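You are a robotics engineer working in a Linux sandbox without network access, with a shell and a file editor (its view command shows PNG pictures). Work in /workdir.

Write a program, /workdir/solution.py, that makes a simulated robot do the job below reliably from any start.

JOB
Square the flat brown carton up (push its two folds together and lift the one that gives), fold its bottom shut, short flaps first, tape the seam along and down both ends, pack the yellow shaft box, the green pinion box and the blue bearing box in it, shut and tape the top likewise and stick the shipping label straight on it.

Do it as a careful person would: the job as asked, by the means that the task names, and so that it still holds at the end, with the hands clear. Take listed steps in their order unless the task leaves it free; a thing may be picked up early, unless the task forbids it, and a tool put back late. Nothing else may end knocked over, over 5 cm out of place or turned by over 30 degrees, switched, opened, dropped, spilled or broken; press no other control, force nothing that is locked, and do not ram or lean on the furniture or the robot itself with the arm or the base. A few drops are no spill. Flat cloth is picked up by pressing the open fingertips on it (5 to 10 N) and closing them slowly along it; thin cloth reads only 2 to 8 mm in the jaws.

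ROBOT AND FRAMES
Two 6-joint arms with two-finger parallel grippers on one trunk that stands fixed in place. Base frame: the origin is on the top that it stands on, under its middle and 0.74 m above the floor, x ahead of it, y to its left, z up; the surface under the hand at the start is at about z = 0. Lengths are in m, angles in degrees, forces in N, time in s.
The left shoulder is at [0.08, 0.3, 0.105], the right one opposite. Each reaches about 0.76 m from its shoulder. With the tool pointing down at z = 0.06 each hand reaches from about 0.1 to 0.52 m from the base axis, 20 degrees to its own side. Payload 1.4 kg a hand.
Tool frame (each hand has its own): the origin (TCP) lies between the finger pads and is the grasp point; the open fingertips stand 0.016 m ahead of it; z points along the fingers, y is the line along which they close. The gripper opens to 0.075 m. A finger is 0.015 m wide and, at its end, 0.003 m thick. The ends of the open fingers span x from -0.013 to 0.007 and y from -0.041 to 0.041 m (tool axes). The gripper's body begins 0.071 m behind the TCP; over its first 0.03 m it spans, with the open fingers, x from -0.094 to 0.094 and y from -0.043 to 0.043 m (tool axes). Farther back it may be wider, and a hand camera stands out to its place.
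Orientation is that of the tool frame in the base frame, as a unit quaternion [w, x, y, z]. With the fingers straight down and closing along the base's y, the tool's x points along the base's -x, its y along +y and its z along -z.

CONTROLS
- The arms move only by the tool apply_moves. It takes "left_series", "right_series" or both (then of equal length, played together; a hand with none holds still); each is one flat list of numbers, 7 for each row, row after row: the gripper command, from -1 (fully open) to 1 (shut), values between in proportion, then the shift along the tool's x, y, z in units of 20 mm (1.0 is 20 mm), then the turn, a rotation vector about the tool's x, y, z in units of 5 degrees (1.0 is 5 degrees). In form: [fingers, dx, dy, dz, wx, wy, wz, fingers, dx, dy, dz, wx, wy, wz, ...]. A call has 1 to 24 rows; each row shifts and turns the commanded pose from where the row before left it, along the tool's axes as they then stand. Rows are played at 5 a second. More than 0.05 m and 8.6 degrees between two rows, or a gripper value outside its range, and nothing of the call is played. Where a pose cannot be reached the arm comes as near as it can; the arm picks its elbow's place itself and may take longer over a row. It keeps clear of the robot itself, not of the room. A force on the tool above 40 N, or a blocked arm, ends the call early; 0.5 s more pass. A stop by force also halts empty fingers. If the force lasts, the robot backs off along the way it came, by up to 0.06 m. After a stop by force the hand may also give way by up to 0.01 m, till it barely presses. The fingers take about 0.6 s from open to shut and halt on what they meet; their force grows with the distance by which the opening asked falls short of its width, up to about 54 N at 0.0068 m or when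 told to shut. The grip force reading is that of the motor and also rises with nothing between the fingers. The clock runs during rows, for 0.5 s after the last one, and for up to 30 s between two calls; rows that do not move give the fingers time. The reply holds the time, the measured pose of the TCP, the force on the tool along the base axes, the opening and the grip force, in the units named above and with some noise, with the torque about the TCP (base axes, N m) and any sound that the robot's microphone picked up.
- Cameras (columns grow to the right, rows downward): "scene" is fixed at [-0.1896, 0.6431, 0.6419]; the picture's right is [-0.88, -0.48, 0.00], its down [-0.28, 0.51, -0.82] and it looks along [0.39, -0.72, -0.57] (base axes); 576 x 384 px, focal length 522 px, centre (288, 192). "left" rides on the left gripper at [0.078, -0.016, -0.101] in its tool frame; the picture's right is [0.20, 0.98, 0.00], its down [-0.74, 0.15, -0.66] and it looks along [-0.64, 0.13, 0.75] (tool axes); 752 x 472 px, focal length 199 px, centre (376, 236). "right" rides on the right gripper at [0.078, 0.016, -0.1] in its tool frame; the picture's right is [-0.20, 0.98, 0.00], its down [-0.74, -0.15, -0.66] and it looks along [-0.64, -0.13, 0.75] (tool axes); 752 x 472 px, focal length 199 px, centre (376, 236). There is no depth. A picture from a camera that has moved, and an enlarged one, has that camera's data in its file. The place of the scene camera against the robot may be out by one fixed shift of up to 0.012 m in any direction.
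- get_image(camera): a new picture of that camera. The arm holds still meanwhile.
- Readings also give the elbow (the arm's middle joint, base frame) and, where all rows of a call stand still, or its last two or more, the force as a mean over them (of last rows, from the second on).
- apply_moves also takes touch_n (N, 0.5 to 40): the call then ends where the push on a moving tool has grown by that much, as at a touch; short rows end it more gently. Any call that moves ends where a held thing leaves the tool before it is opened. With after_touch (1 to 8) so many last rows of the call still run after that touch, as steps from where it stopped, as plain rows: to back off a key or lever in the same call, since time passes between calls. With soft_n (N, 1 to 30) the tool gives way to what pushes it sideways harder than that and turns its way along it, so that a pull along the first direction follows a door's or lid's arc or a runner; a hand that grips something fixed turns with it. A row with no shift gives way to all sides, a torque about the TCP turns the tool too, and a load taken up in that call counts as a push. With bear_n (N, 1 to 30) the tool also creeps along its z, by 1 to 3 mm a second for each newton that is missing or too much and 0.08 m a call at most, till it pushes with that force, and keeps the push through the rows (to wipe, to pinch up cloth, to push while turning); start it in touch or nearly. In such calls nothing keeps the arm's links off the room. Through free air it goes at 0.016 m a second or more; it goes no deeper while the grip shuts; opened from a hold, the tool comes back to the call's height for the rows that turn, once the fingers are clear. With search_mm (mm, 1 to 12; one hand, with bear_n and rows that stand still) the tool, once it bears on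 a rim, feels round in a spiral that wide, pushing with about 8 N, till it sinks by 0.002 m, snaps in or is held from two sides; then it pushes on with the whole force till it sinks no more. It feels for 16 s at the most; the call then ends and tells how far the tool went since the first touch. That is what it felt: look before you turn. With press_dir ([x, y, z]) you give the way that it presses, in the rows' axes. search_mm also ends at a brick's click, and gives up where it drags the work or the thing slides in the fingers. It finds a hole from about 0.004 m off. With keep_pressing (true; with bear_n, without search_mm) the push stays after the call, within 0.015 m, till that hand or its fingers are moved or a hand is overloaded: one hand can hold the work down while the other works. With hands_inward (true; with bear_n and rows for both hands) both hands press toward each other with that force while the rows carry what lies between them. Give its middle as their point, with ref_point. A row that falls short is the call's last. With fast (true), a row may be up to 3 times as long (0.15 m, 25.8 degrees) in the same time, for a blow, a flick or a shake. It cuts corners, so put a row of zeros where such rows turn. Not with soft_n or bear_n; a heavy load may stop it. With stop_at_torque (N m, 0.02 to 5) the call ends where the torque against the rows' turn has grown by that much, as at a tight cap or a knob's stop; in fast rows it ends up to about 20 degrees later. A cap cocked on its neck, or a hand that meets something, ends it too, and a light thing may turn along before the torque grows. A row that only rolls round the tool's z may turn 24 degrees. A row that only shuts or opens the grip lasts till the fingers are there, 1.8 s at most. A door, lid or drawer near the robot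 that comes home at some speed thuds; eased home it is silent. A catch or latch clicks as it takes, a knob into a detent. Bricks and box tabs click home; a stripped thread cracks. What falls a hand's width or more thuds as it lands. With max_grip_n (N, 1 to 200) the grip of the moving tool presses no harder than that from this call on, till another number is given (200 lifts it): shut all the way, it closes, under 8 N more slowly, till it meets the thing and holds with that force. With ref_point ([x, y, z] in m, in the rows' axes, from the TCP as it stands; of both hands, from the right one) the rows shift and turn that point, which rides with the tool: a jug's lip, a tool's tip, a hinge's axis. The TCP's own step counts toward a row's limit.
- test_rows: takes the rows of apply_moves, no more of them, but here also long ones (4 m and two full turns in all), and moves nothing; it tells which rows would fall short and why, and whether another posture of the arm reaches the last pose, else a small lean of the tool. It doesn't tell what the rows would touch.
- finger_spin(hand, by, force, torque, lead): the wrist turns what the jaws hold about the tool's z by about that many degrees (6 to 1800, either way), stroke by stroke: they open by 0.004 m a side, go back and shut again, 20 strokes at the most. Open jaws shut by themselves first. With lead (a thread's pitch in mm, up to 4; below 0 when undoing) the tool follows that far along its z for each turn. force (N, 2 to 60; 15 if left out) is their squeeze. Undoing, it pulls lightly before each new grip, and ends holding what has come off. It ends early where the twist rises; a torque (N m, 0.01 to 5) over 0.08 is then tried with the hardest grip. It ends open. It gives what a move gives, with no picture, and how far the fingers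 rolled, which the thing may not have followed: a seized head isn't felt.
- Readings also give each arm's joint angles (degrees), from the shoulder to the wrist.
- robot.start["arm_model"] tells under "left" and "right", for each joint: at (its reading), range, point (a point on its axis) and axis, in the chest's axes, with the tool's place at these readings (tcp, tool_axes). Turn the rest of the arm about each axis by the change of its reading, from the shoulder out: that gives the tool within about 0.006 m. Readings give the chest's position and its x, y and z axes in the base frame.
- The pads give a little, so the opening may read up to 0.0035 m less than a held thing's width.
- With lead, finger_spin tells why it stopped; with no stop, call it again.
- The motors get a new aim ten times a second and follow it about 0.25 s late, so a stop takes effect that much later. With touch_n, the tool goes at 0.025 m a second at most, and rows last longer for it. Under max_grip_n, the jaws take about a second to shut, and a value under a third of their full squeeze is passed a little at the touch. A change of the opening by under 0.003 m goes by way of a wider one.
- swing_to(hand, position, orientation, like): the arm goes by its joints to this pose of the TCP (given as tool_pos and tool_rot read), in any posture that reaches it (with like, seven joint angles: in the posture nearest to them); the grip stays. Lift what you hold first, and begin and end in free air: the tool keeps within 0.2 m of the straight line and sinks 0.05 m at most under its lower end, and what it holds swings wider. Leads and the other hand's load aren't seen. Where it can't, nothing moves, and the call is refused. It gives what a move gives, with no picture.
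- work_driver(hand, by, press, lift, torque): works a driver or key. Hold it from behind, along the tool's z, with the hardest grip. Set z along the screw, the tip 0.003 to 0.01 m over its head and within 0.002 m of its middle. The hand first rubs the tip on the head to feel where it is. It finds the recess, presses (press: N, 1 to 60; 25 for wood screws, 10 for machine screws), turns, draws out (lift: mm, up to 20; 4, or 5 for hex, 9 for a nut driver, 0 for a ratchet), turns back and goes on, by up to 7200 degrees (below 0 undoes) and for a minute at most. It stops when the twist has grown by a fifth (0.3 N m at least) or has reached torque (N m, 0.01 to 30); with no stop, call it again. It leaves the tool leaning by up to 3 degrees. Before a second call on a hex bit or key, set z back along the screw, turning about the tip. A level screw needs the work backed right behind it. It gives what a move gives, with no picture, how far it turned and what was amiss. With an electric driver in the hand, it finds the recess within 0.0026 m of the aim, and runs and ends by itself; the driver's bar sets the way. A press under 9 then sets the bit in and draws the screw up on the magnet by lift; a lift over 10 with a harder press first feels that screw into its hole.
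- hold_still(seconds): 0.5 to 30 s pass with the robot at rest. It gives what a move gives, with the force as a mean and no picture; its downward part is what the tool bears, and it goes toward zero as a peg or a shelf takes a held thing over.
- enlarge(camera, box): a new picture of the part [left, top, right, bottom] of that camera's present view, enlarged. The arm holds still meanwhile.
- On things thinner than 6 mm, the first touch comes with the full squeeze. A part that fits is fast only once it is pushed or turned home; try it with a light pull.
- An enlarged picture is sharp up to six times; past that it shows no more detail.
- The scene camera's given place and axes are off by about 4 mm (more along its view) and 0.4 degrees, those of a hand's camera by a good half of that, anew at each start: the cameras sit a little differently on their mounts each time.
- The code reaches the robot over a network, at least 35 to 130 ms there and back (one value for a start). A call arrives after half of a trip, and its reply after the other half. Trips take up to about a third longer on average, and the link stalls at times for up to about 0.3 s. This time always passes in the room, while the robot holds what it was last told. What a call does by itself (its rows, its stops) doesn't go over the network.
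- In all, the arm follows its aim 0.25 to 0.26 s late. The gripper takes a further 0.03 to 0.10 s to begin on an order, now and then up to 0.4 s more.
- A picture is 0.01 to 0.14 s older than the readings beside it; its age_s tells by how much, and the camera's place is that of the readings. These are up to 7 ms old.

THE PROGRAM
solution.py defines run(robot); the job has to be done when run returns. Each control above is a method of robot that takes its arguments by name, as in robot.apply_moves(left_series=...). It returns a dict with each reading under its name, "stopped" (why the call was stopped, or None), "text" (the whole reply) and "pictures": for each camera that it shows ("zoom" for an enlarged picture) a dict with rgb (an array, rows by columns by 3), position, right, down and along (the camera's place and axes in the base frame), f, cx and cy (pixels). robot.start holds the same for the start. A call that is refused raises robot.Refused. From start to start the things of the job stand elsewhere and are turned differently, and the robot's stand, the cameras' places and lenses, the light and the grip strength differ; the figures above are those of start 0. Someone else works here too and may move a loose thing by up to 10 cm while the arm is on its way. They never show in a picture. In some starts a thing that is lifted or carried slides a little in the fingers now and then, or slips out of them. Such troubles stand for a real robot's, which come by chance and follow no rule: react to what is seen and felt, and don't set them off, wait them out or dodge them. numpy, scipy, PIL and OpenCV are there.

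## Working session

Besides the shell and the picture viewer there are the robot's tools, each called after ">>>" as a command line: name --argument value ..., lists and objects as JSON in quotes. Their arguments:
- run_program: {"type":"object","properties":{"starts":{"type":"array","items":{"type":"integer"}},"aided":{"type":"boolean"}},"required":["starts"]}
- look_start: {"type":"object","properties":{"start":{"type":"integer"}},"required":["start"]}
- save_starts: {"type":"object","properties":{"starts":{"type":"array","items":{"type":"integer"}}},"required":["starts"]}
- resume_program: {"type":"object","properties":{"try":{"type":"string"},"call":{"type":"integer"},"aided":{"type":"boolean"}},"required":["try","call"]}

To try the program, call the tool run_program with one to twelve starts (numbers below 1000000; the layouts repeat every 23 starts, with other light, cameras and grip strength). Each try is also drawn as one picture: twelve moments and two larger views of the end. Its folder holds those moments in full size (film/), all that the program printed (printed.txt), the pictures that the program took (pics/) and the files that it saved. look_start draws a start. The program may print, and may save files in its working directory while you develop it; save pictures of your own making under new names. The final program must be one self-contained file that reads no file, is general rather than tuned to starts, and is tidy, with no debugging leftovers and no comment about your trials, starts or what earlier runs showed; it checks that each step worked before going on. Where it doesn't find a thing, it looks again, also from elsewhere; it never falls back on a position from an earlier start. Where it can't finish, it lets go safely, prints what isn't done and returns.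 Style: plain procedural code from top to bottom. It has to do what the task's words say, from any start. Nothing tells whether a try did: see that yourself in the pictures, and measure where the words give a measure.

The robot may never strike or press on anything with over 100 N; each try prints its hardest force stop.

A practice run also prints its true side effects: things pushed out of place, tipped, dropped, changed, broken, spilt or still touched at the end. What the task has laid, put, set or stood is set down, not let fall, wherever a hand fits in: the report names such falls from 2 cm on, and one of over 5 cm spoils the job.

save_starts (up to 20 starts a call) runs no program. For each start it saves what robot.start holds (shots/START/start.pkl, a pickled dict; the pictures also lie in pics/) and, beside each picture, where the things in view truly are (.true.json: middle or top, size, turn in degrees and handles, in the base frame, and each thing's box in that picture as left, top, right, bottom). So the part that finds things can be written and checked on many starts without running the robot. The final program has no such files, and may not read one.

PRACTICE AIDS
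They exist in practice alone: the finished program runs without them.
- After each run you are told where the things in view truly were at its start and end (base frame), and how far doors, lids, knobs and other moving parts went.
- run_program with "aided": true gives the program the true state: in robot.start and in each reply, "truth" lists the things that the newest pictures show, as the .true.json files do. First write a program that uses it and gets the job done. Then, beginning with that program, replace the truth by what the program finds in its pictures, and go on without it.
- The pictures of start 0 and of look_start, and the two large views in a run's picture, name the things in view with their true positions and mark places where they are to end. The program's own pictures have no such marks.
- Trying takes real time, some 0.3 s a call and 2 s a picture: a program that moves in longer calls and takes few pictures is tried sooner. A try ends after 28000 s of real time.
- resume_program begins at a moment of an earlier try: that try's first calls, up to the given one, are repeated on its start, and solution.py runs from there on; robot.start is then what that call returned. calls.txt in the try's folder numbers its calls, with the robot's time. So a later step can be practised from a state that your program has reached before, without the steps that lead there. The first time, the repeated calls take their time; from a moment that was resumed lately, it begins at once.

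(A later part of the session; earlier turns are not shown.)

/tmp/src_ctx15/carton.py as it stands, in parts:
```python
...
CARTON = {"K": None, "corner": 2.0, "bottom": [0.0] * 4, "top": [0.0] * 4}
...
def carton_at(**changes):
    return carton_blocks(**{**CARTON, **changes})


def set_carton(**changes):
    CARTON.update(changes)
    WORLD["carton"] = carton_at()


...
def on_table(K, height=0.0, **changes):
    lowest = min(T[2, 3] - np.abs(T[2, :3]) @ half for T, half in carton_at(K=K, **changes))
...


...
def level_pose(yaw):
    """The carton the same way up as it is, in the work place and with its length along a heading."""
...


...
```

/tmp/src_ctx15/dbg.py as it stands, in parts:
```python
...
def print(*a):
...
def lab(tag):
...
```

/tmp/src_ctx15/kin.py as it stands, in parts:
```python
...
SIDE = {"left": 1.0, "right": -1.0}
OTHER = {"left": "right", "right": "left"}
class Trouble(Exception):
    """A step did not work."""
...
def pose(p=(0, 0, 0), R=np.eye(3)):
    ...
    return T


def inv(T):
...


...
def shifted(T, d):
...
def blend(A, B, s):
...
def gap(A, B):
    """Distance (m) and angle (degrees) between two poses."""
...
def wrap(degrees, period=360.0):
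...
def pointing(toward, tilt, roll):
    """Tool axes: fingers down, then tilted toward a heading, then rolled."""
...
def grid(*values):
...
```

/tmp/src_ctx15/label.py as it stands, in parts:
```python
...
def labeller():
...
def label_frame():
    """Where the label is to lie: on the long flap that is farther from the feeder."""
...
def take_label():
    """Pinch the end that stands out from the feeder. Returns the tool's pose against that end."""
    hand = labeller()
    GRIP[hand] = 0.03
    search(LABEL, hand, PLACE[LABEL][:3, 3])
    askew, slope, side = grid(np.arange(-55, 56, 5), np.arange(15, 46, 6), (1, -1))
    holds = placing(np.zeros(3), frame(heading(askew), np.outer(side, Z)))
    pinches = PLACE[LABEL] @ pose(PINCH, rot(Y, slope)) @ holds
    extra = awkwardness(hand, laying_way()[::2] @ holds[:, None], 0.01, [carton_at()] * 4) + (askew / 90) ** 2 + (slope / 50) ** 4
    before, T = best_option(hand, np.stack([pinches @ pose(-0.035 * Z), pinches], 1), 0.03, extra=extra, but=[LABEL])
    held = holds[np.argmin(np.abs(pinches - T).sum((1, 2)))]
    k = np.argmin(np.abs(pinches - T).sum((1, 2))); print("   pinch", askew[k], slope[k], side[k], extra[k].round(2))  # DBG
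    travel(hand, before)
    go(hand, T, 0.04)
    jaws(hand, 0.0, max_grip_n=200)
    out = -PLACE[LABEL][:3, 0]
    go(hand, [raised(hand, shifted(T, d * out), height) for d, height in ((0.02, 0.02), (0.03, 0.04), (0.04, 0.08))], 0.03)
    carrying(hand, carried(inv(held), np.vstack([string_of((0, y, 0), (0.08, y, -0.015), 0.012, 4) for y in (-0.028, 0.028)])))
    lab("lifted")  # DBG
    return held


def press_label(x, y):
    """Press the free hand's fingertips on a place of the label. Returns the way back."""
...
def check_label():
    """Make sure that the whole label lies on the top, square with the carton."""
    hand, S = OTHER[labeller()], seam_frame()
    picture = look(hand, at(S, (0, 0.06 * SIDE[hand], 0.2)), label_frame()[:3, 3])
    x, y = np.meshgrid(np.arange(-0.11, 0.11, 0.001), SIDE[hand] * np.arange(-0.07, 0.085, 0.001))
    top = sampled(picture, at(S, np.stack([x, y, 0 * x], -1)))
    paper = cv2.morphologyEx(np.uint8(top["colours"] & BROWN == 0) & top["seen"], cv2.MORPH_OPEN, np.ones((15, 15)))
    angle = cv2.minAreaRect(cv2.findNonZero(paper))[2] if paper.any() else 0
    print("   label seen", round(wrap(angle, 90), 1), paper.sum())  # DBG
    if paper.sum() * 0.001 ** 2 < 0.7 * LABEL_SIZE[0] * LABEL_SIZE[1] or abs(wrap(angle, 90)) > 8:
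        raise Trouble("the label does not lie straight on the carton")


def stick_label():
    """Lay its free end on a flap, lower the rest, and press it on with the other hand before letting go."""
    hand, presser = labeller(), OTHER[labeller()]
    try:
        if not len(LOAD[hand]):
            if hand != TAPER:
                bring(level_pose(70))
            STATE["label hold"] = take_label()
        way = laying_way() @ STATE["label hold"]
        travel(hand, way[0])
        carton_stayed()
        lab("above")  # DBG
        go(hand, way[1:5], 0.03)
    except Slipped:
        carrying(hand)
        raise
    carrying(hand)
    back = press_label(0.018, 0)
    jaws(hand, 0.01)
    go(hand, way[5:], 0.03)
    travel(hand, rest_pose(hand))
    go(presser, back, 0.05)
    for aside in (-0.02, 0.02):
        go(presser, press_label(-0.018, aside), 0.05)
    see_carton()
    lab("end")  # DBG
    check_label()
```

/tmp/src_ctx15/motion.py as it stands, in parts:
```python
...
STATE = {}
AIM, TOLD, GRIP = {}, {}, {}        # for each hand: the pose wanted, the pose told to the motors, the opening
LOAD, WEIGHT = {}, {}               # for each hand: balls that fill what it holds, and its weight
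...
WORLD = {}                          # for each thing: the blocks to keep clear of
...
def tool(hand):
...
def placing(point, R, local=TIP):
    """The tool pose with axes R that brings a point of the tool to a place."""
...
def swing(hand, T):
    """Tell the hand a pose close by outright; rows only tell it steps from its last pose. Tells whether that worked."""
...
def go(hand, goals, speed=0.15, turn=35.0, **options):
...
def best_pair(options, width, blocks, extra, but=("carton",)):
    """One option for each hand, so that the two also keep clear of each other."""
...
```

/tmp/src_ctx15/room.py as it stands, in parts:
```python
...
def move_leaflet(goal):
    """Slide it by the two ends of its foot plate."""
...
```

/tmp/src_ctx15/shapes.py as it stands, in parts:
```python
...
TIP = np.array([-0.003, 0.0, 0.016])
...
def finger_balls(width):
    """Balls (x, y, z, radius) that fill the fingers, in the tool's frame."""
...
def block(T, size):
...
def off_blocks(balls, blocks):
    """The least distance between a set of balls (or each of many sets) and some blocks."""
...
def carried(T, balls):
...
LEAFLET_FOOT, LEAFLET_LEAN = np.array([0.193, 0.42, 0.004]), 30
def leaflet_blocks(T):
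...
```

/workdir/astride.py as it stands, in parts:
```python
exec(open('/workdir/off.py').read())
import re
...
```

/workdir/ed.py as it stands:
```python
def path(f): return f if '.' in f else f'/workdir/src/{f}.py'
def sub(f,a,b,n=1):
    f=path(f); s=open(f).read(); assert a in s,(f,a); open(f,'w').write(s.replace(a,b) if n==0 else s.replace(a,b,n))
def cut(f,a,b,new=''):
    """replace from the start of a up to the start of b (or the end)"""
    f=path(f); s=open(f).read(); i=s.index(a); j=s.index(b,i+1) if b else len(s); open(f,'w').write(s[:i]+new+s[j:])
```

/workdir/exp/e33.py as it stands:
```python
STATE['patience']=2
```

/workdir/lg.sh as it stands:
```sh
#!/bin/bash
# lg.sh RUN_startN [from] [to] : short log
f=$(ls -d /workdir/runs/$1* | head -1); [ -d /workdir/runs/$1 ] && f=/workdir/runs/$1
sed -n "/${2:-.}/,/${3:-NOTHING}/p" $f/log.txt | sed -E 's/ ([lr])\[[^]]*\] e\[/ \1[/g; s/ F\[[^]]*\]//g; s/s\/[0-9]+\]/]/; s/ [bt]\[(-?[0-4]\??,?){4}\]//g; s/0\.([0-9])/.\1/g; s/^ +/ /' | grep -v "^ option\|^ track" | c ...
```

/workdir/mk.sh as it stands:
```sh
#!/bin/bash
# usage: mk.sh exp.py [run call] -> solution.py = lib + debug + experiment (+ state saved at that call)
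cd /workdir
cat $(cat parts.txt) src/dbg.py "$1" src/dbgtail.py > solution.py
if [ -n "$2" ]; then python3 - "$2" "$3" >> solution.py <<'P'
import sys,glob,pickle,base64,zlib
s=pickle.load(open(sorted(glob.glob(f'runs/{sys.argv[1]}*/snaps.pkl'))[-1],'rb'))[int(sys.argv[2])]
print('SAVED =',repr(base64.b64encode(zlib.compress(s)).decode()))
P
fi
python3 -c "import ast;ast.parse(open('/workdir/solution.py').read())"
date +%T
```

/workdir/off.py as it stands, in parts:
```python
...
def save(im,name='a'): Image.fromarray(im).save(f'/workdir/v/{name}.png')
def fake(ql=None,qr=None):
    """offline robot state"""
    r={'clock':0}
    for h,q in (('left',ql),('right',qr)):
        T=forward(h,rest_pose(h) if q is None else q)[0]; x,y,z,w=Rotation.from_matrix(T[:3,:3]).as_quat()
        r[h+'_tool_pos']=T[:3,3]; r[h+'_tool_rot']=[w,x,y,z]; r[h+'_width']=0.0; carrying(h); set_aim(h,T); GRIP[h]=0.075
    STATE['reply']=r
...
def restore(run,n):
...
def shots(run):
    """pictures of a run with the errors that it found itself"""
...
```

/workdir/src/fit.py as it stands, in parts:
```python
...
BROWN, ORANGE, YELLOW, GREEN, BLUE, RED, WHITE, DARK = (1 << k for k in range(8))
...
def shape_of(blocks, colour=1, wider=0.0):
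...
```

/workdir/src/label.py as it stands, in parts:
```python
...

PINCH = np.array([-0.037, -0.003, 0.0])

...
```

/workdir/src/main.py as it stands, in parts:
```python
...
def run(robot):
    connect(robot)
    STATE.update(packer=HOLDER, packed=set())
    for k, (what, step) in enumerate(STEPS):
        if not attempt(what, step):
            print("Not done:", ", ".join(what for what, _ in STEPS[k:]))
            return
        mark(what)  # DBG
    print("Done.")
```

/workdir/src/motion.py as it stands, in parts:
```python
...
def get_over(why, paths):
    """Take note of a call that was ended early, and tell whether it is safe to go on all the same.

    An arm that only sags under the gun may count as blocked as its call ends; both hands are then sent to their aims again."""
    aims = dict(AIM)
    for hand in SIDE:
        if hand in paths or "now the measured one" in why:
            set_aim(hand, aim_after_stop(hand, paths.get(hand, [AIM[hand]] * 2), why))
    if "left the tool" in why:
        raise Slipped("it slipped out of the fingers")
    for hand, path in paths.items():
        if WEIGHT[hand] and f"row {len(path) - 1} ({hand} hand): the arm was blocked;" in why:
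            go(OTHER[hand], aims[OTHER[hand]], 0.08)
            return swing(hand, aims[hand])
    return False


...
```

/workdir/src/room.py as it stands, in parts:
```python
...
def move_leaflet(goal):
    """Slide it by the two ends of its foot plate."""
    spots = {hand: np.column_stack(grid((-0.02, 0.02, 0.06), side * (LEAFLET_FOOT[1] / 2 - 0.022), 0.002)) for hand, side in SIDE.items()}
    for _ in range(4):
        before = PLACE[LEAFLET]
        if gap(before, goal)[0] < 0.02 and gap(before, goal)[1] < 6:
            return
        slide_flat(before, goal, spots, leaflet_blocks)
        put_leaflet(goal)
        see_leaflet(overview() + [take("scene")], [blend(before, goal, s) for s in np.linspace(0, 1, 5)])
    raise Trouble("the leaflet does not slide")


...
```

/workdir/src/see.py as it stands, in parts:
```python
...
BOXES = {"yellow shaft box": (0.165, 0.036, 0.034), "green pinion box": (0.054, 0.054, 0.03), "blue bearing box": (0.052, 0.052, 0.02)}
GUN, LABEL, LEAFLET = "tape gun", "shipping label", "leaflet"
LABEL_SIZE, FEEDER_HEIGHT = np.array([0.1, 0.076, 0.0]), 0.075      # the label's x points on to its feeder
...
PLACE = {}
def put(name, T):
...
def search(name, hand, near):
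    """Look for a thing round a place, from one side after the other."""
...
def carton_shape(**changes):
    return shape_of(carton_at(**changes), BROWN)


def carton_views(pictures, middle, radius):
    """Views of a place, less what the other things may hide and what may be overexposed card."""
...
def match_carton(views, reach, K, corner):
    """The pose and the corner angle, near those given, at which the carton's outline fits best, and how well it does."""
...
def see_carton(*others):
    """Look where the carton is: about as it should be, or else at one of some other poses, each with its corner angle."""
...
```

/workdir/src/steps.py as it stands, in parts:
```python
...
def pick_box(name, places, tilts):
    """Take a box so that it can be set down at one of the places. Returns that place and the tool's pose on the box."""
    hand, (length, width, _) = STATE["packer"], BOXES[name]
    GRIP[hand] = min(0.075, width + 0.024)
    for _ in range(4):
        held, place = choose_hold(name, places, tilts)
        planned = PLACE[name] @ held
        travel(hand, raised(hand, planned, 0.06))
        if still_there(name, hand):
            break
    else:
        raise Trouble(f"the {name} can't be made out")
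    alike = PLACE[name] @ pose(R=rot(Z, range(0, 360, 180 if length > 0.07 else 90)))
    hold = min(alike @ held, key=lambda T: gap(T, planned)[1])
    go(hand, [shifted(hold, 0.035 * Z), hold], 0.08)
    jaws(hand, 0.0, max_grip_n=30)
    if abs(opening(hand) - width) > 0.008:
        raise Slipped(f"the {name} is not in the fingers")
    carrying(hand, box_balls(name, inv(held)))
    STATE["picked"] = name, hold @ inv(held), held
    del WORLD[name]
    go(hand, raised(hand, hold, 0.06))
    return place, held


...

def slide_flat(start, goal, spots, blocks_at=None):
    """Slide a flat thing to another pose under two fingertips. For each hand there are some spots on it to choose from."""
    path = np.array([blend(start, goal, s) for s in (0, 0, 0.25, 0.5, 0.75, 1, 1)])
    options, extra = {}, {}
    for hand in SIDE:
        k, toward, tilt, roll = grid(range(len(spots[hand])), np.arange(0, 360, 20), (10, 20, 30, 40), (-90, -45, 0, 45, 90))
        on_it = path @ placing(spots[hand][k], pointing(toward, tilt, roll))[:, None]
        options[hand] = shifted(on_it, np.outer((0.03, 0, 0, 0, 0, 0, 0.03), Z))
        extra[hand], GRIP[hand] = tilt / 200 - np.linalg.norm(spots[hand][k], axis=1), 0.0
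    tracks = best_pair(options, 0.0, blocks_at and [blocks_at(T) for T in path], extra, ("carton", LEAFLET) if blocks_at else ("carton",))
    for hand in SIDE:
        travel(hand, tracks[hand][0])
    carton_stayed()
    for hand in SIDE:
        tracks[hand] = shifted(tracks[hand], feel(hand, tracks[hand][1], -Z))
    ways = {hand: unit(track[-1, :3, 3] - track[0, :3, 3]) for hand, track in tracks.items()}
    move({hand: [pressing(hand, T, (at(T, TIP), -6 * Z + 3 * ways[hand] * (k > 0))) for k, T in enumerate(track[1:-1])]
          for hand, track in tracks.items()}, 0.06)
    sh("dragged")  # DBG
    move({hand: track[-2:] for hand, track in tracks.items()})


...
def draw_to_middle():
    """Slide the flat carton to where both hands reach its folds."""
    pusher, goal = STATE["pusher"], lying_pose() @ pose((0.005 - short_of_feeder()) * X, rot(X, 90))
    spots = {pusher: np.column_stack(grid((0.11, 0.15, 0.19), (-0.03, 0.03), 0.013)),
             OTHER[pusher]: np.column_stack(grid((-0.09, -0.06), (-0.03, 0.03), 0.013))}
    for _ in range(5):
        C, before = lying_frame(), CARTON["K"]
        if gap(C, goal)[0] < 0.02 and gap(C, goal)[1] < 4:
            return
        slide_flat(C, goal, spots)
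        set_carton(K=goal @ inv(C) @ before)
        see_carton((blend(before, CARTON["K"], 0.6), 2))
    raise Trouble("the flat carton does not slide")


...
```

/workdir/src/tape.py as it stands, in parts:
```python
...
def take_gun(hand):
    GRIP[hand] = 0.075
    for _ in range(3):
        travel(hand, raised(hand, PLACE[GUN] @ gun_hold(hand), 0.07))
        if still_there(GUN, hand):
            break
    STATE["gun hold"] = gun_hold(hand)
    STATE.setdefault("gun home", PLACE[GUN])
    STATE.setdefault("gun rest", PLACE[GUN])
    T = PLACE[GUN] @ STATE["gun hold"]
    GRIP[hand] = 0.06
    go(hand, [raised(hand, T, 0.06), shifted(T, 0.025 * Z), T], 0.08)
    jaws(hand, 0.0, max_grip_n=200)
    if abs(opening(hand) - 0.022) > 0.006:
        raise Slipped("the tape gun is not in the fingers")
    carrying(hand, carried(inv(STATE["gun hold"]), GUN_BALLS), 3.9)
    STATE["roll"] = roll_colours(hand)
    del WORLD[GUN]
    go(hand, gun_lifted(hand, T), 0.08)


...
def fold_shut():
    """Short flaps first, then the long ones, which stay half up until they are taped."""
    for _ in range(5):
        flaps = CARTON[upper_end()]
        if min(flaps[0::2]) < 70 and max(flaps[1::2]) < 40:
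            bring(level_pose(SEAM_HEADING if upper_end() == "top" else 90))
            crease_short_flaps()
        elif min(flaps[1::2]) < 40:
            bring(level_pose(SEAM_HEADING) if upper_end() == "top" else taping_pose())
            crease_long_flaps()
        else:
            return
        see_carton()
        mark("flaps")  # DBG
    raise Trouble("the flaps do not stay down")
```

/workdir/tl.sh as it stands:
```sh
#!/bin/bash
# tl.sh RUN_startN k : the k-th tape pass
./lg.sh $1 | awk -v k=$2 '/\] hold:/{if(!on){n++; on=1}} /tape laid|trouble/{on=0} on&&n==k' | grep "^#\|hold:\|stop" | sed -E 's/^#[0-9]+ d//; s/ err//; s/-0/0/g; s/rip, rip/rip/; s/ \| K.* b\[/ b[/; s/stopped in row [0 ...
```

```bash
cd /workdir && python3 - <<'EOF'
exec(open('ed.py').read())
cut('steps','def slide_flat','    tracks = best_pair(options, 0.0, blocks_at','''def fingertips_on(spots, towards, tilts, rolls):
    k, *angles = grid(range(len(spots[0])), towards, tilts, rolls)
    return placing(np.column_stack(spots)[k], pointing(*angles))


def slide_flat(start, goal, holds, blocks_at=None):
    """Slide a flat thing to another pose under two fingertips. For each hand there are some poses on it to choose from."""
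    path = np.array([blend(start, goal, s) for s in (0, 0, 0.25, 0.5, 0.75, 1, 1)])
    options, extra = {}, {}
    for hand, poses in holds.items():
        options[hand] = shifted(path @ poses[:, None], np.outer((0.03, 0, 0, 0, 0, 0, 0.03), Z))
        extra[hand], GRIP[hand] = 0.29 * np.arccos(-poses[:, 2, 2]) - np.linalg.norm(poses[:, :3] @ [*TIP, 1], axis=1), 0.0
''')
cut('steps','    spots = {pusher: np.column_stack','    for _ in range(5):','''    holds = {hand: fingertips_on(grid(along, (-0.03, 0.03), 0.013), range(0, 360, 20), (10, 20, 30, 40), range(-90, 91, 45))
             for hand, along in ((pusher, (0.11, 0.15, 0.19)), (OTHER[pusher], (-0.09, -0.06)))}
''')
sub('steps','slide_flat(C, goal, spots)','slide_flat(C, goal, holds)')
cut('room','    spots = {hand: np.column','    for _ in range(4):','''    holds, board = {}, leaflet_blocks(pose())[:1]
    for hand, side in SIDE.items():
        spots = grid((0, 0.02, 0.04, 0.06), side * (LEAFLET_FOOT[1] / 2 - 0.022), 0.002)
        poses = fingertips_on(spots, -side * np.arange(20, 71, 10), (20, 30, 40, 50), side * np.arange(30, 121, 15))
        holds[hand] = np.array([T for T in poses if off_blocks(carried(T, finger_balls(0)), board) > 0.0065])
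''')
sub('room','slide_flat(before, goal, spots,','slide_flat(before, goal, holds,')
sub('label','-0.037, -0.003','-0.04, -0.003')
EOF
W=150 ./lg.sh 083_start166 "call.*tape the top" | grep -v "^#" | cut -c1-110 | head -40;  ./tl.sh 083_start166 2 | cut -c1-1400
```

```text
== call 473: tape the top
 saw shipping label left [.085 .611] .93 err [0 5] -.3
 pinch -30 33 1 .76
 label lifted (array([170., 580.,  13.]), -28, 43, [.085, .153])  .0003
 label above (array([ -0., -40.,  64.]), 1, 35, [.142, .198])  .0003
 label pressed (array([ -7., -41.,   8.]), 1, 2, [.105, .122])  .0003
 label pressed (array([-10., -41.,  -1.]), 1, 0, [.105, .105])  .0101
 label pressed (array([-10., -41.,  -1.]), 1, 0, [.105, .105])  .0101
 carton .78 c89 err [-1  1  1] [0 0 1] c1.6
 carton .75 c90 err [ 0 -1  1] [0 0 2] c2.0
Could not stick the label on: the carton can't be made out.
 at stick_label:2294 see_carton:1340
== call 510: trouble
 carton .79 c90 err [-1  0  1] [0 0 2] c2.5
 carton .76 c91 err [-1  1  1] [0 0 2] c2.8
 carton .79 c91 err [-1  1  1] [0 0 2] c2.8
 saw shipping label left [.01  .612] .62 err [-256  639] -3.2
 saw shipping label left [.083 .61 ] .57 err [-183  637] 149.7
 saw shipping label left [.083 .611] .60 err [-183  638] 15.2
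Could not stick the label on: the left hand has no room.
 at stick_label:2277 take_label:2230 best_option:715
== call 528: trouble
 carton .81 c90 err [-1  0  1] [0 0 1] c2.3
 carton .78 c90 err [-1  0  1] [0 0 2] c2.2
 carton .79 c90 err [-1  0  1] [0 0 2] c2.2
 saw shipping label left [.084 .611] .59 err [-182  638] 149.6
 saw shipping label left [.011 .612] .58 err [-255  639] -29.3
 saw shipping label left [.152 .612] .54 err [-114  639] 152.7
 pinch -30 33 1 .79
 label lifted (array([ -9., -41.,  -1.]), 0, 0, [.105, .105])  .0
 label above (array([ -9., -41.,  -1.]), 0, 0, [.105, .105])  .0
 label pressed (array([ -9., -41.,  -1.]), 0, 0, [.105, .105])  .0
 label pressed (array([ -9., -41.,  -1.]), 0, 0, [.105, .105])  .0099
 label pressed (array([ -9., -41.,  -1.]), 0, 0, [.105, .105])  .0099
 carton .83 c90 err [0 1 1] [0 0 2] c2.0
 carton .80 c90 err [-1  0  1] [0 0 2] c2.4
 carton .80 c90 err [-1  0  1] [0 0 2] c2.4
 label end (array([ -9., -41.,  -1.]), 0, 0, [.105, .105])  .0099
 label seen .0 7863
== call 583: stick the label on
[698] hold: r[34 50 56] 16d b[90?,90,90?,90?] t[91,88,90,88]; stop: (left hand): the arm was blocked;[4 3 -7] a77[-4 5 -10] K[6 0] 1 ;[9 1 -4] a78[-4 5 -10] K[6 0] 1 ;[12 2 -6] a78[-5 5 -8] K[6 0] 1 rip;[12 -2 0] a77[-6 4 -7] K[6 0] 1 snap, rip; stop: (right hand): the arm was blocked (hand on something outside);[13 27 -41] a79[-4 5 -8] K[12 3] 2 snap, rip, snap;[21 -10 14] a77[-6 4 -9] K[13 2] 2 rip; stop: (right hand): the arm was blocked (hand on something outside);[48 -7 20] a81[-3 4 -7] K[13 2] 2 rip;[50 -6 20] a81[-4 4 -7] K[13 2] 2 ;[26 0 6] a77[-3 4 -8] K[13 2] 2 ;[25 3 4] a76[-3 4 -6] K[13 2] 2 ;[22 3 3] a77[-4 4 -4] K[13 2] 2 rip;[728] hold: r[8 33 43] 12d b[90?,90,90?,90?] t[91,90,90,90];[24 3 3] a77[-4 4 -4] K[13 2] 2 rip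;[20 1 1] a68[-4 4 -3] K[13 2] 2 rip;[19 2 0] a53[-5 2 -2] K[13 2] 2 rip;[18 0 -1] a40[-6 2 -1] K[13 2] 2 rip;[23 0 -4] a35[-5 1 -1] K[13 2] 2 ;[23 -1 -5] a33[-5 1 -1] K[13 2] 2 ;[22 -1 -1] a29[-5 2 -1] K[13 2] 2 ;[14 5 3] a24[-1 4 -2] K[13 2] 2 rip;[14 4 3] a24[-1 4 -1] K[13 2] 2 ;[13 0 6] a25[-1 4 -1] K[13 2] 2 rip;[12 -2 1] a43[0 4 -3] K[13 2] 2 snap, rip;[21 -6 2] a45[-4 2 -3] K[13 2] 2 ;[24 1 -3] a58[-2 5 -4] K[13 2] 2 snap;
```

```bash
cd /workdir && python3 - <<'EOF'
exec(open('ed.py').read())
sub('motion','''    for hand, path in paths.items():
        if WEIGHT[hand] and f"row''','''    for hand in SIDE:
        # A hand that was pressing has sprung back since it was told to stay, so it is told anew.
        if "blocked" in why and not WEIGHT[hand] and gap(tool(hand), paths.get(hand, [aims[hand]])[0])[0] > 0.03:
            swing(hand, tool(hand))
    for hand, path in paths.items():
        if WEIGHT[hand] and f"row''')
sub('see','''    return shape_of(carton_at(**changes), BROWN)
''','''    labels = [block(changes.get("K", CARTON["K"]) @ T, LABEL_SIZE) for T in STATE["labels"]]
    return shape_of(carton_at(**changes), BROWN) + shape_of(labels, BROWN | WHITE | DARK)
''')
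sub('main','packed=set())','packed=set(), labels=[])')
cut('label','    if paper.sum() * 0.001','def stick_label','''    if paper.sum() * 0.001 ** 2 < 0.2 * LABEL_SIZE[0] * LABEL_SIZE[1]:
        STATE["labels"] = []
        raise Trouble("the label is not on the carton")
    if paper.sum() * 0.001 ** 2 < 0.7 * LABEL_SIZE[0] * LABEL_SIZE[1] or abs(wrap(angle, 90)) > 8:
        raise Trouble("the label does not lie flat and straight")


''')
sub('label','def stick_label','def lay_label')
sub('label','''    see_carton()
    lab("end")''','''

def stick_label():
    if not STATE["labels"]:
        lay_label()
    for aside in (-0.02, 0.02):
        go(OTHER[labeller()], press_label(-0.018, aside), 0.05)
    see_carton()
    lab("end")''')
sub('label','''    go(presser, back, 0.05)
    for aside in (-0.02, 0.02):
        go(presser, press_label(-0.018, aside), 0.05)
''','''    go(OTHER[hand], back, 0.05)
''')
sub('label','hand, presser = labeller(), OTHER[labeller()]','hand = labeller()')
sub('label','''    back = press_label(0.018, 0)
''','''    STATE["labels"] = [inv(CARTON["K"]) @ label_frame()]
    back = press_label(0.018, 0)
''')
sub('label','''    if paper.sum() * 0.001 ** 2 < 0.2 * LABEL_SIZE[0] * LABEL_SIZE[1]:''','''    share = paper.sum() * 0.001 ** 2 / np.prod(LABEL_SIZE[:2])
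    if share < 0.2:''')
sub('label','paper.sum() * 0.001 ** 2 < 0.7 * LABEL_SIZE[0] * LABEL_SIZE[1]','share < 0.7')
EOF
sed -i "s/^def fake(ql=None,qr=None):/STATE['labels']=[]\ndef fake(ql=None,qr=None):/" off.py; sed -n '/^def check_label/,$p' src/label.py | tail -42; cat src/dbgtail.py | head -30; W=150 ./lg.sh 083_start215 | grep -A4 "left hand): the held" | cut -c1-100
```

```text
    print("   label seen", round(wrap(angle, 90), 1), paper.sum())  # DBG
    share = paper.sum() * 0.001 ** 2 / np.prod(LABEL_SIZE[:2])
    if share < 0.2:
        STATE["labels"] = []
        raise Trouble("the label is not on the carton")
    if share < 0.7 or abs(wrap(angle, 90)) > 8:
        raise Trouble("the label does not lie flat and straight")


def lay_label():
    """Lay its free end on a flap, lower the rest, and press it on with the other hand before letting go."""
    hand = labeller()
    try:
        if not len(LOAD[hand]):
            if hand != TAPER:
                bring(level_pose(70))
            STATE["label hold"] = take_label()
        way = laying_way() @ STATE["label hold"]
        travel(hand, way[0])
        carton_stayed()
        lab("above")  # DBG
        go(hand, way[1:5], 0.03)
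    except Slipped:
        carrying(hand)
        raise
    carrying(hand)
    STATE["labels"] = [inv(CARTON["K"]) @ label_frame()]
    back = press_label(0.018, 0)
    jaws(hand, 0.01)
    go(hand, way[5:], 0.03)
    travel(hand, rest_pose(hand))
    go(OTHER[hand], back, 0.05)


def stick_label():
    if not STATE["labels"]:
        lay_label()
    for aside in (-0.02, 0.02):
        go(OTHER[labeller()], press_label(-0.018, aside), 0.05)
    see_carton()
    lab("end")  # DBG
    check_label()

_run = run
SNAPS = {}
def snap(n):
    keep = {k: v for k, v in STATE.items() if k not in ('robot', 'reply', 'why', 'scene0', 'truth')}
    if 'scene' in keep: keep['scene'] = {k: v for k, v in keep['scene'].items() if np.size(v) < 50}
    SNAPS[n] = pickle.dumps({'n': n, 'STATE': keep, **{k: globals()[k] for k in ('AIM', 'TOLD', 'WEIGHT', 'GRIP', 'LOAD', 'WORLD', 'CARTON', 'PLACE', 'SEEN', 'CT', 'HOME', 'EYE', 'JOINT_ERROR', 'BASE_ERROR', 'CAMERA_ERROR', 'TINT') if k in globals()}})
class Counting:
    def __init__(s, robot, n): s.__dict__.update(robot=robot, n=n, start=robot.start, Refused=robot.Refused)
    def __getattr__(s, name):
        def call(**k):
            s.n in SNAPS or snap(s.n); reply = getattr(s.robot, name)(**k); s.n += 1
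            return reply
        return call
def mark(tag): STATE['tag'] = tag; print(f"== call {STATE['robot'].n}: {tag}")
def run(robot):
    import traceback, base64, zlib
    saved = pickle.loads(zlib.decompress(base64.b64decode(SAVED))) if 'SAVED' in globals() else None
    robot = Counting(robot, saved['n'] if saved else 0)
    if saved:
        connect(robot)
        for k, v in saved.items():
            if k != 'n': globals()[k].update(v)
        if 'TOLD' not in saved: TOLD.update({h: as_read(h, AIM[h]) for h in SIDE})
    try: _run(robot)
    except Exception: print(''.join([l for l in traceback.format_exc().splitlines(True) if '^^' not in l and '~~' not in l][-9:])[-1200:])
    snap(robot.n); mark('end')
    pickle.dump(REC, open('rec.pkl', 'wb')); pickle.dump(SNAPS, open('snaps.pkl', 'wb')); pickle.dump(PICS, open('pics.pkl', 'wb'))
 stop: stopped in row 1 (left hand): the held thing left the tool; the commanded pose is now the mea
 saw tape gun left [.238 .437] .70 err [3 3] -.9
 saw tape gun left [.238 .44 ] .92 err [0 4] .3
 hub 140 2507 2146 1787
[735] hold: r[31 47 56] 16d | K[.244 .003 .052] yaw-156 up+z~0 c88 b[90?,90?,90?,90?] t[90,90,90,90]
```

```bash
cd /workdir && python3 - <<'EOF'
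exec(open('ed.py').read())
sub('motion','gap(tool(hand), paths.get(hand, [aims[hand]])[0])[0] > 0.03','gap(tool(hand), aims[hand])[0] > 0.03')
EOF
./mk.sh exp/e33.py; cat > /tmp/a.py <<'EOF'
exec(open('/workdir/off.py').read())
class Done(Exception): pass
def travel(*a): raise Done
for run in ('083_start209','082_start163','079_start117','079_start127','083_start207','083_start203'):
    L=open(f'runs/{run}/log.txt').read()
    n=int(re.search(r'call (\d+): make room',L)[1]); restore(run,n)
    try: draw_to_middle()
    except Done: pass
    if LEAFLET not in PLACE: continue
    a=PLACE[LEAFLET]; restore(run,int(re.search(r'call (\d+): find the',L)[1]))
    for b in BOXES: del WORLD[b]
    try: move_leaflet(a)
    except Done: pass
    n=int(re.search(r'call (\d+): stick the label',L)[1]); restore(run,n); set_carton(K=on_table(shifted(level_pose(75), (-0.03, 0.2, 0)))); put(GUN,STATE['gun home'])
    try: move_leaflet(STATE['homes'][LEAFLET])
    except Done: pass
    del PLACE[LEAFLET], WORLD[LEAFLET]
P=shots('083_start166')
for a,b in zip(P,P[1:]):
    if a['camera']=='left' and b['camera']=='right' and b['n']==a['n']+1 and 500<a['n']<520:
        for k in ('CARTON','WORLD','PLACE'): globals()[k].clear(); globals()[k].update(a['snap'][k])
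        STATE['labels']=[inv(CARTON['K'])@label_frame()]
        views=carton_views([a,b],CARTON['K'][:3,3],0.28); al,f=match_carton(views,0.02,CARTON['K'],CARTON['corner']); print(a['n'],round(al,2),end='; ')
EOF
python3 /tmp/a.py | tr -s ' ' | tr '\n' ';'; grep -A3 "call.*make room" runs/083_start20[39]/log.txt | grep pair
```

```text
14:38:11
 pair 404 482 cost -0.02 0.02 room 0.085; pair 129 375 cost 0.11 0.94 room 0.371; pair 129 348 cost 0.11 0.89 room 0.360; pair 404 482 cost -0.02 0.02 room 0.085; pair 129 369 cost 0.11 0.83 room 0.369; pair 129 369 cost 0.11 0.83 room 0.369; pair 404 482 cost -0.02 0.03 room 0.084; pair 129 369 cost 0.11 0.84 room 0.369; pair 129 369 cost 0.11 0.84 room 0.369; pair 40 1920 cost -0.01 -0.04 room 0.113; pair 274 212 cost 0.13 0.24 room 0.350; pair 274 73 cost 0.13 0.20 room 0.364; pair 401 540 cost -0.01 0.07 room 0.081; pair 129 405 cost 0.11 0.21 room 0.369; pair 129 405 cost 0.11 0.21 room 0.369; pair 1742 700 cost -0.10 -0.02 room 0.167;504 0.89; 509 0.89; 517 0.9; runs/083_start203/log.txt-   pair 1742 700 cost -0.10 -0.02 room 0.167
runs/083_start209/log.txt-   pair 404 482 cost -0.02 0.02 room 0.085
```

>>> run_program --starts '[209,219,230,232,235,217,218,220,222,223,224,229]' --aided true

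```text
start 209: the program ran to its end; ended at 1206 s after 728 calls; force stops 1, the hardest at 40 N; side effects: none; picture: runs/084_start209/film.png
truly, at the start (base frame, m): yellow shaft box middle [0.253, 0.248, 0.017], turned -156.0 degrees; flat brown carton inside top [0.114, -0.049, 0.089], turned -111.0 degrees; green pinion box middle [0.158, 0.142, 0.015], turned 144.0 degrees; blue bearing box middle [0.04, 0.132, 0.01], turned -79.0 degrees; shipping label middle [0.323, -0.422, 0.075], turned -115.0 degrees; label feeder middle [0.353, -0.436, 0.038], turned -115.0 degrees; red tape gun middle [0.159, -0.549, 0.029], turned 83.0 degrees; flat brown carton back top flap middle [0.183, -0.257, 0.012], turned to 0.0 degrees (shut 90.0, open 0.0); leaflet middle [0.419, -0.103, 0.133], turned -104.0 degrees; flat brown carton back wall middle [0.095, -0.223, 0.012], turned to 178.0 degrees (shut 90.0, open 0.0); flat brown carton front top flap middle [0.243, -0.098, 0.002], turned to 0.0 degrees (shut 90.0, open 0.0); flat brown carton left top flap middle [0.252, -0.064, 0.009], turned to 0.0 degrees (shut 90.0, open 0.0); flat brown carton left wall middle [0.168, -0.032, 0.009], turned to 2.0 degrees (shut 90.0, open 0.0); flat brown carton back bottom flap middle [0.008, -0.19, 0.012], turned to 0.0 degrees (shut 90.0, open 0.0); flat brown carton left bottom flap middle [0.084, 0.0, 0.009], turned to 0.0 degrees (shut 90.0, open 0.0)
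truly, at the end (base frame, m): flat brown carton middle [0.136, 0.217, 0.052], turned 75.0 degrees; shipping label middle [0.182, 0.198, 0.105], turned -12.0 degrees; flat brown carton right top flap middle [0.241, 0.273, 0.099], turned to 89.8 degrees (shut 90.0, open 0.0); flat brown carton back top flap middle [0.263, 0.189, 0.103], turned to 89.5 degrees (shut 90.0, open 0.0); flat brown carton front top flap middle [0.178, 0.206, 0.103], turned to 90.0 degrees (shut 90.0, open 0.0); flat brown carton right wall middle [0.251, 0.315, 0.052], turned to 88.2 degrees (shut 90.0, open 0.0); flat brown carton left top flap middle [0.2, 0.122, 0.099], turned to 89.8 degrees (shut 90.0, open 0.0); flat brown carton back wall middle [0.305, 0.178, 0.052], turned to 91.8 degrees (shut 90.0, open 0.0); leaflet middle [0.414, -0.106, 0.133], turned -106.0 degrees; label feeder middle [0.353, -0.436, 0.038], turned -115.0 degrees; flat brown carton left wall middle [0.19, 0.08, 0.052], turned to 88.2 degrees (shut 90.0, open 0.0)
truly, parts that move: flat brown carton back top flap turns from 90 (shut) to 0 (open) degrees: 0 at the start, -0.1 to 90.3 on the way, 89.5 at the end; flat brown carton back wall turns from 90 (shut) to 0 (open) degrees: 178 at the start, 45 to 178 on the way, 91.8 at the end; flat brown carton front top flap turns from 90 (shut) to 0 (open) degrees: 0 at the start, -1.3 to 90.3 on the way, 90 at the end; flat brown carton left top flap turns from 90 (shut) to 0 (open) degrees: 0 at the start, 0 to 148.7 on the way, 89.8 at the end; flat brown carton left wall turns from 90 (shut) to 0 (open) degrees: 2 at the start, 2 to 135 on the way, 88.2 at the end; flat brown carton back bottom flap turns from 90 (shut) to 0 (open) degrees: 0 at the start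, -1.9 to 90.3 on the way, 90 at the end; flat brown carton left bottom flap turns from 90 (shut) to 0 (open) degrees: 0 at the start, 0 to 152.3 on the way, 89.7 at the end; flat brown carton front bottom flap turns from 90 (shut) to 0 (open) degrees: 0 at the start, 0 to 90.3 on the way, 90 at the end

start 219: the program ran to its end; ended at 1087 s after 649 calls; force stops 0; side effects: none; picture: runs/084_start219/film.png
truly, at the start (base frame, m): yellow shaft box middle [0.287, 0.074, 0.017], turned 4.0 degrees; flat brown carton inside top [0.167, -0.148, 0.089], turned -107.0 degrees; green pinion box middle [0.115, 0.106, 0.015], turned -97.0 degrees; blue bearing box middle [0.237, 0.246, 0.01], turned -160.0 degrees; shipping label middle [0.309, -0.507, 0.075], turned -126.0 degrees; flat brown carton back top flap middle [0.251, -0.35, 0.012], turned to 0.0 degrees (shut 90.0, open 0.0); flat brown carton front top flap middle [0.299, -0.188, 0.002], turned to 0.0 degrees (shut 90.0, open 0.0); flat brown carton back wall middle [0.161, -0.324, 0.012], turned to 178.0 degrees (shut 90.0, open 0.0); flat brown carton left top flap middle [0.306, -0.153, 0.009], turned to 0.0 degrees (shut 90.0, open 0.0); leaflet middle [0.478, -0.202, 0.133], turned -87.0 degrees; flat brown carton left wall middle [0.22, -0.127, 0.009], turned to 2.0 degrees (shut 90.0, open 0.0); label feeder middle [0.336, -0.526, 0.038], turned -126.0 degrees; flat brown carton back bottom flap middle [0.071, -0.297, 0.012], turned to 0.0 degrees (shut 90.0, open 0.0); flat brown carton front bottom flap middle [0.12, -0.134, 0.002], turned to 0.0 degrees (shut 90.0, open 0.0); flat brown carton left bottom flap middle [0.133, -0.101, 0.009], turned to 0.0 degrees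 (shut 90.0, open 0.0); red tape gun middle [0.131, -0.615, 0.029], turned 103.0 degrees
truly, at the end (base frame, m): flat brown carton middle [0.153, 0.213, 0.052], turned 74.0 degrees; shipping label middle [0.201, 0.194, 0.105], turned -16.0 degrees; flat brown carton right top flap middle [0.259, 0.266, 0.099], turned to 89.8 degrees (shut 90.0, open 0.0); flat brown carton back top flap middle [0.279, 0.18, 0.103], turned to 90.0 degrees (shut 90.0, open 0.0); flat brown carton front top flap middle [0.194, 0.201, 0.103], turned to 90.1 degrees (shut 90.0, open 0.0); flat brown carton right wall middle [0.27, 0.308, 0.052], turned to 89.0 degrees (shut 90.0, open 0.0); flat brown carton left top flap middle [0.214, 0.115, 0.099], turned to 89.9 degrees (shut 90.0, open 0.0); flat brown carton back wall middle [0.32, 0.168, 0.052], turned to 91.0 degrees (shut 90.0, open 0.0); leaflet middle [0.472, -0.198, 0.133], turned -88.0 degrees; flat brown carton left wall middle [0.203, 0.073, 0.052], turned to 89.0 degrees (shut 90.0, open 0.0)
truly, parts that move: flat brown carton back top flap turns from 90 (shut) to 0 (open) degrees: 0 at the start, 0 to 90.3 on the way, 90 at the end; flat brown carton front top flap turns from 90 (shut) to 0 (open) degrees: 0 at the start, -2 to 90.3 on the way, 90.1 at the end; flat brown carton back wall turns from 90 (shut) to 0 (open) degrees: 178 at the start, 45 to 178 on the way, 91 at the end; flat brown carton left top flap turns from 90 (shut) to 0 (open) degrees: 0 at the start, -1.5 to 148.5 on the way, 89.9 at the end; flat brown carton left wall turns from 90 (shut) to 0 (open) degrees: 2 at the start, 2 to 135 on the way, 89 at the end; flat brown carton back bottom flap turns from 90 (shut) to 0 (open) degrees: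 0 at the start, -1.5 to 90.3 on the way, 90 at the end; flat brown carton front bottom flap turns from 90 (shut) to 0 (open) degrees: 0 at the start, -1.5 to 90.3 on the way, 90 at the end; flat brown carton left bottom flap turns from 90 (shut) to 0 (open) degrees: 0 at the start, 0 to 153.2 on the way, 89.7 at the end

start 230: the program ran to its end; ended at 1021 s after 636 calls; force stops 0; side effects: none; picture: runs/084_start230/film.png
truly, at the start (base frame, m): flat brown carton middle [0.122, -0.063, 0.002], turned -94.0 degrees; yellow shaft box middle [0.245, 0.159, 0.017], turned -124.0 degrees; flat brown carton inside top [0.078, -0.059, 0.089], turned -94.0 degrees; green pinion box middle [0.118, 0.117, 0.015], turned 154.0 degrees; blue bearing box middle [0.033, 0.128, 0.01], turned 166.0 degrees; shipping label middle [0.223, -0.472, 0.075], turned -99.0 degrees; label feeder middle [0.256, -0.477, 0.038], turned -99.0 degrees; red tape gun middle [0.067, -0.528, 0.029], turned 86.0 degrees; flat brown carton right top flap middle [0.196, -0.274, 0.005], turned to -0.0 degrees (shut 90.0, open 0.0); flat brown carton back top flap middle [0.203, -0.239, 0.012], turned to 0.0 degrees (shut 90.0, open 0.0); flat brown carton right wall middle [0.107, -0.267, 0.005], turned to 2.0 degrees (shut 90.0, open 0.0); flat brown carton back wall middle [0.109, -0.232, 0.012], turned to 178.0 degrees (shut 90.0, open 0.0); flat brown carton back bottom flap middle [0.016, -0.225, 0.012], turned to 0.0 degrees (shut 90.0, open 0.0); leaflet middle [0.387, -0.154, 0.133], turned -94.0 degrees; flat brown carton left top flap middle [0.215, -0.035, 0.009], turned to 0.0 degrees (shut 90.0, open 0.0); flat brown carton front top flap middle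 [0.216, -0.07, 0.002], turned to 0.0 degrees (shut 90.0, open 0.0)
truly, at the end (base frame, m): flat brown carton middle [0.141, 0.209, 0.052], turned 75.0 degrees; shipping label middle [0.186, 0.195, 0.106], turned -13.0 degrees; flat brown carton right top flap middle [0.247, 0.265, 0.099], turned to 89.9 degrees (shut 90.0, open 0.0); flat brown carton back top flap middle [0.268, 0.182, 0.103], turned to 89.9 degrees (shut 90.0, open 0.0); flat brown carton front top flap middle [0.182, 0.198, 0.103], turned to 90.2 degrees (shut 90.0, open 0.0); flat brown carton right wall middle [0.256, 0.308, 0.052], turned to 87.7 degrees (shut 90.0, open 0.0); leaflet middle [0.387, -0.156, 0.133], turned -94.0 degrees; flat brown carton left top flap middle [0.204, 0.114, 0.099], turned to 89.9 degrees (shut 90.0, open 0.0); flat brown carton back wall middle [0.31, 0.171, 0.052], turned to 92.3 degrees (shut 90.0, open 0.0); label feeder middle [0.256, -0.477, 0.038], turned -99.0 degrees; flat brown carton left wall middle [0.194, 0.072, 0.052], turned to 87.7 degrees (shut 90.0, open 0.0)
truly, parts that move: flat brown carton right top flap turns from 90 (shut) to 0 (open) degrees: -0 at the start, -0 to 128.2 on the way, 89.9 at the end; flat brown carton back top flap turns from 90 (shut) to 0 (open) degrees: 0 at the start, 0 to 90.3 on the way, 89.9 at the end; flat brown carton right wall turns from 90 (shut) to 0 (open) degrees: 2 at the start, 2 to 96 on the way, 87.7 at the end; flat brown carton back wall turns from 90 (shut) to 0 (open) degrees: 178 at the start, 45 to 178 on the way, 92.3 at the end; flat brown carton back bottom flap turns from 90 (shut) to 0 (open) degrees: 0 at the start, -1.5 to 90.3 on the way, 90 at the end; flat brown carton left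 top flap turns from 90 (shut) to 0 (open) degrees: 0 at the start, -1.2 to 150 on the way, 89.9 at the end; flat brown carton front top flap turns from 90 (shut) to 0 (open) degrees: 0 at the start, -2 to 90.3 on the way, 90.2 at the end; flat brown carton left wall turns from 90 (shut) to 0 (open) degrees: 2 at the start, 2 to 135 on the way, 87.7 at the end

start 232: the program ran to its end; ended at 907 s after 571 calls; force stops 0; side effects: none; picture: runs/084_start232/film.png
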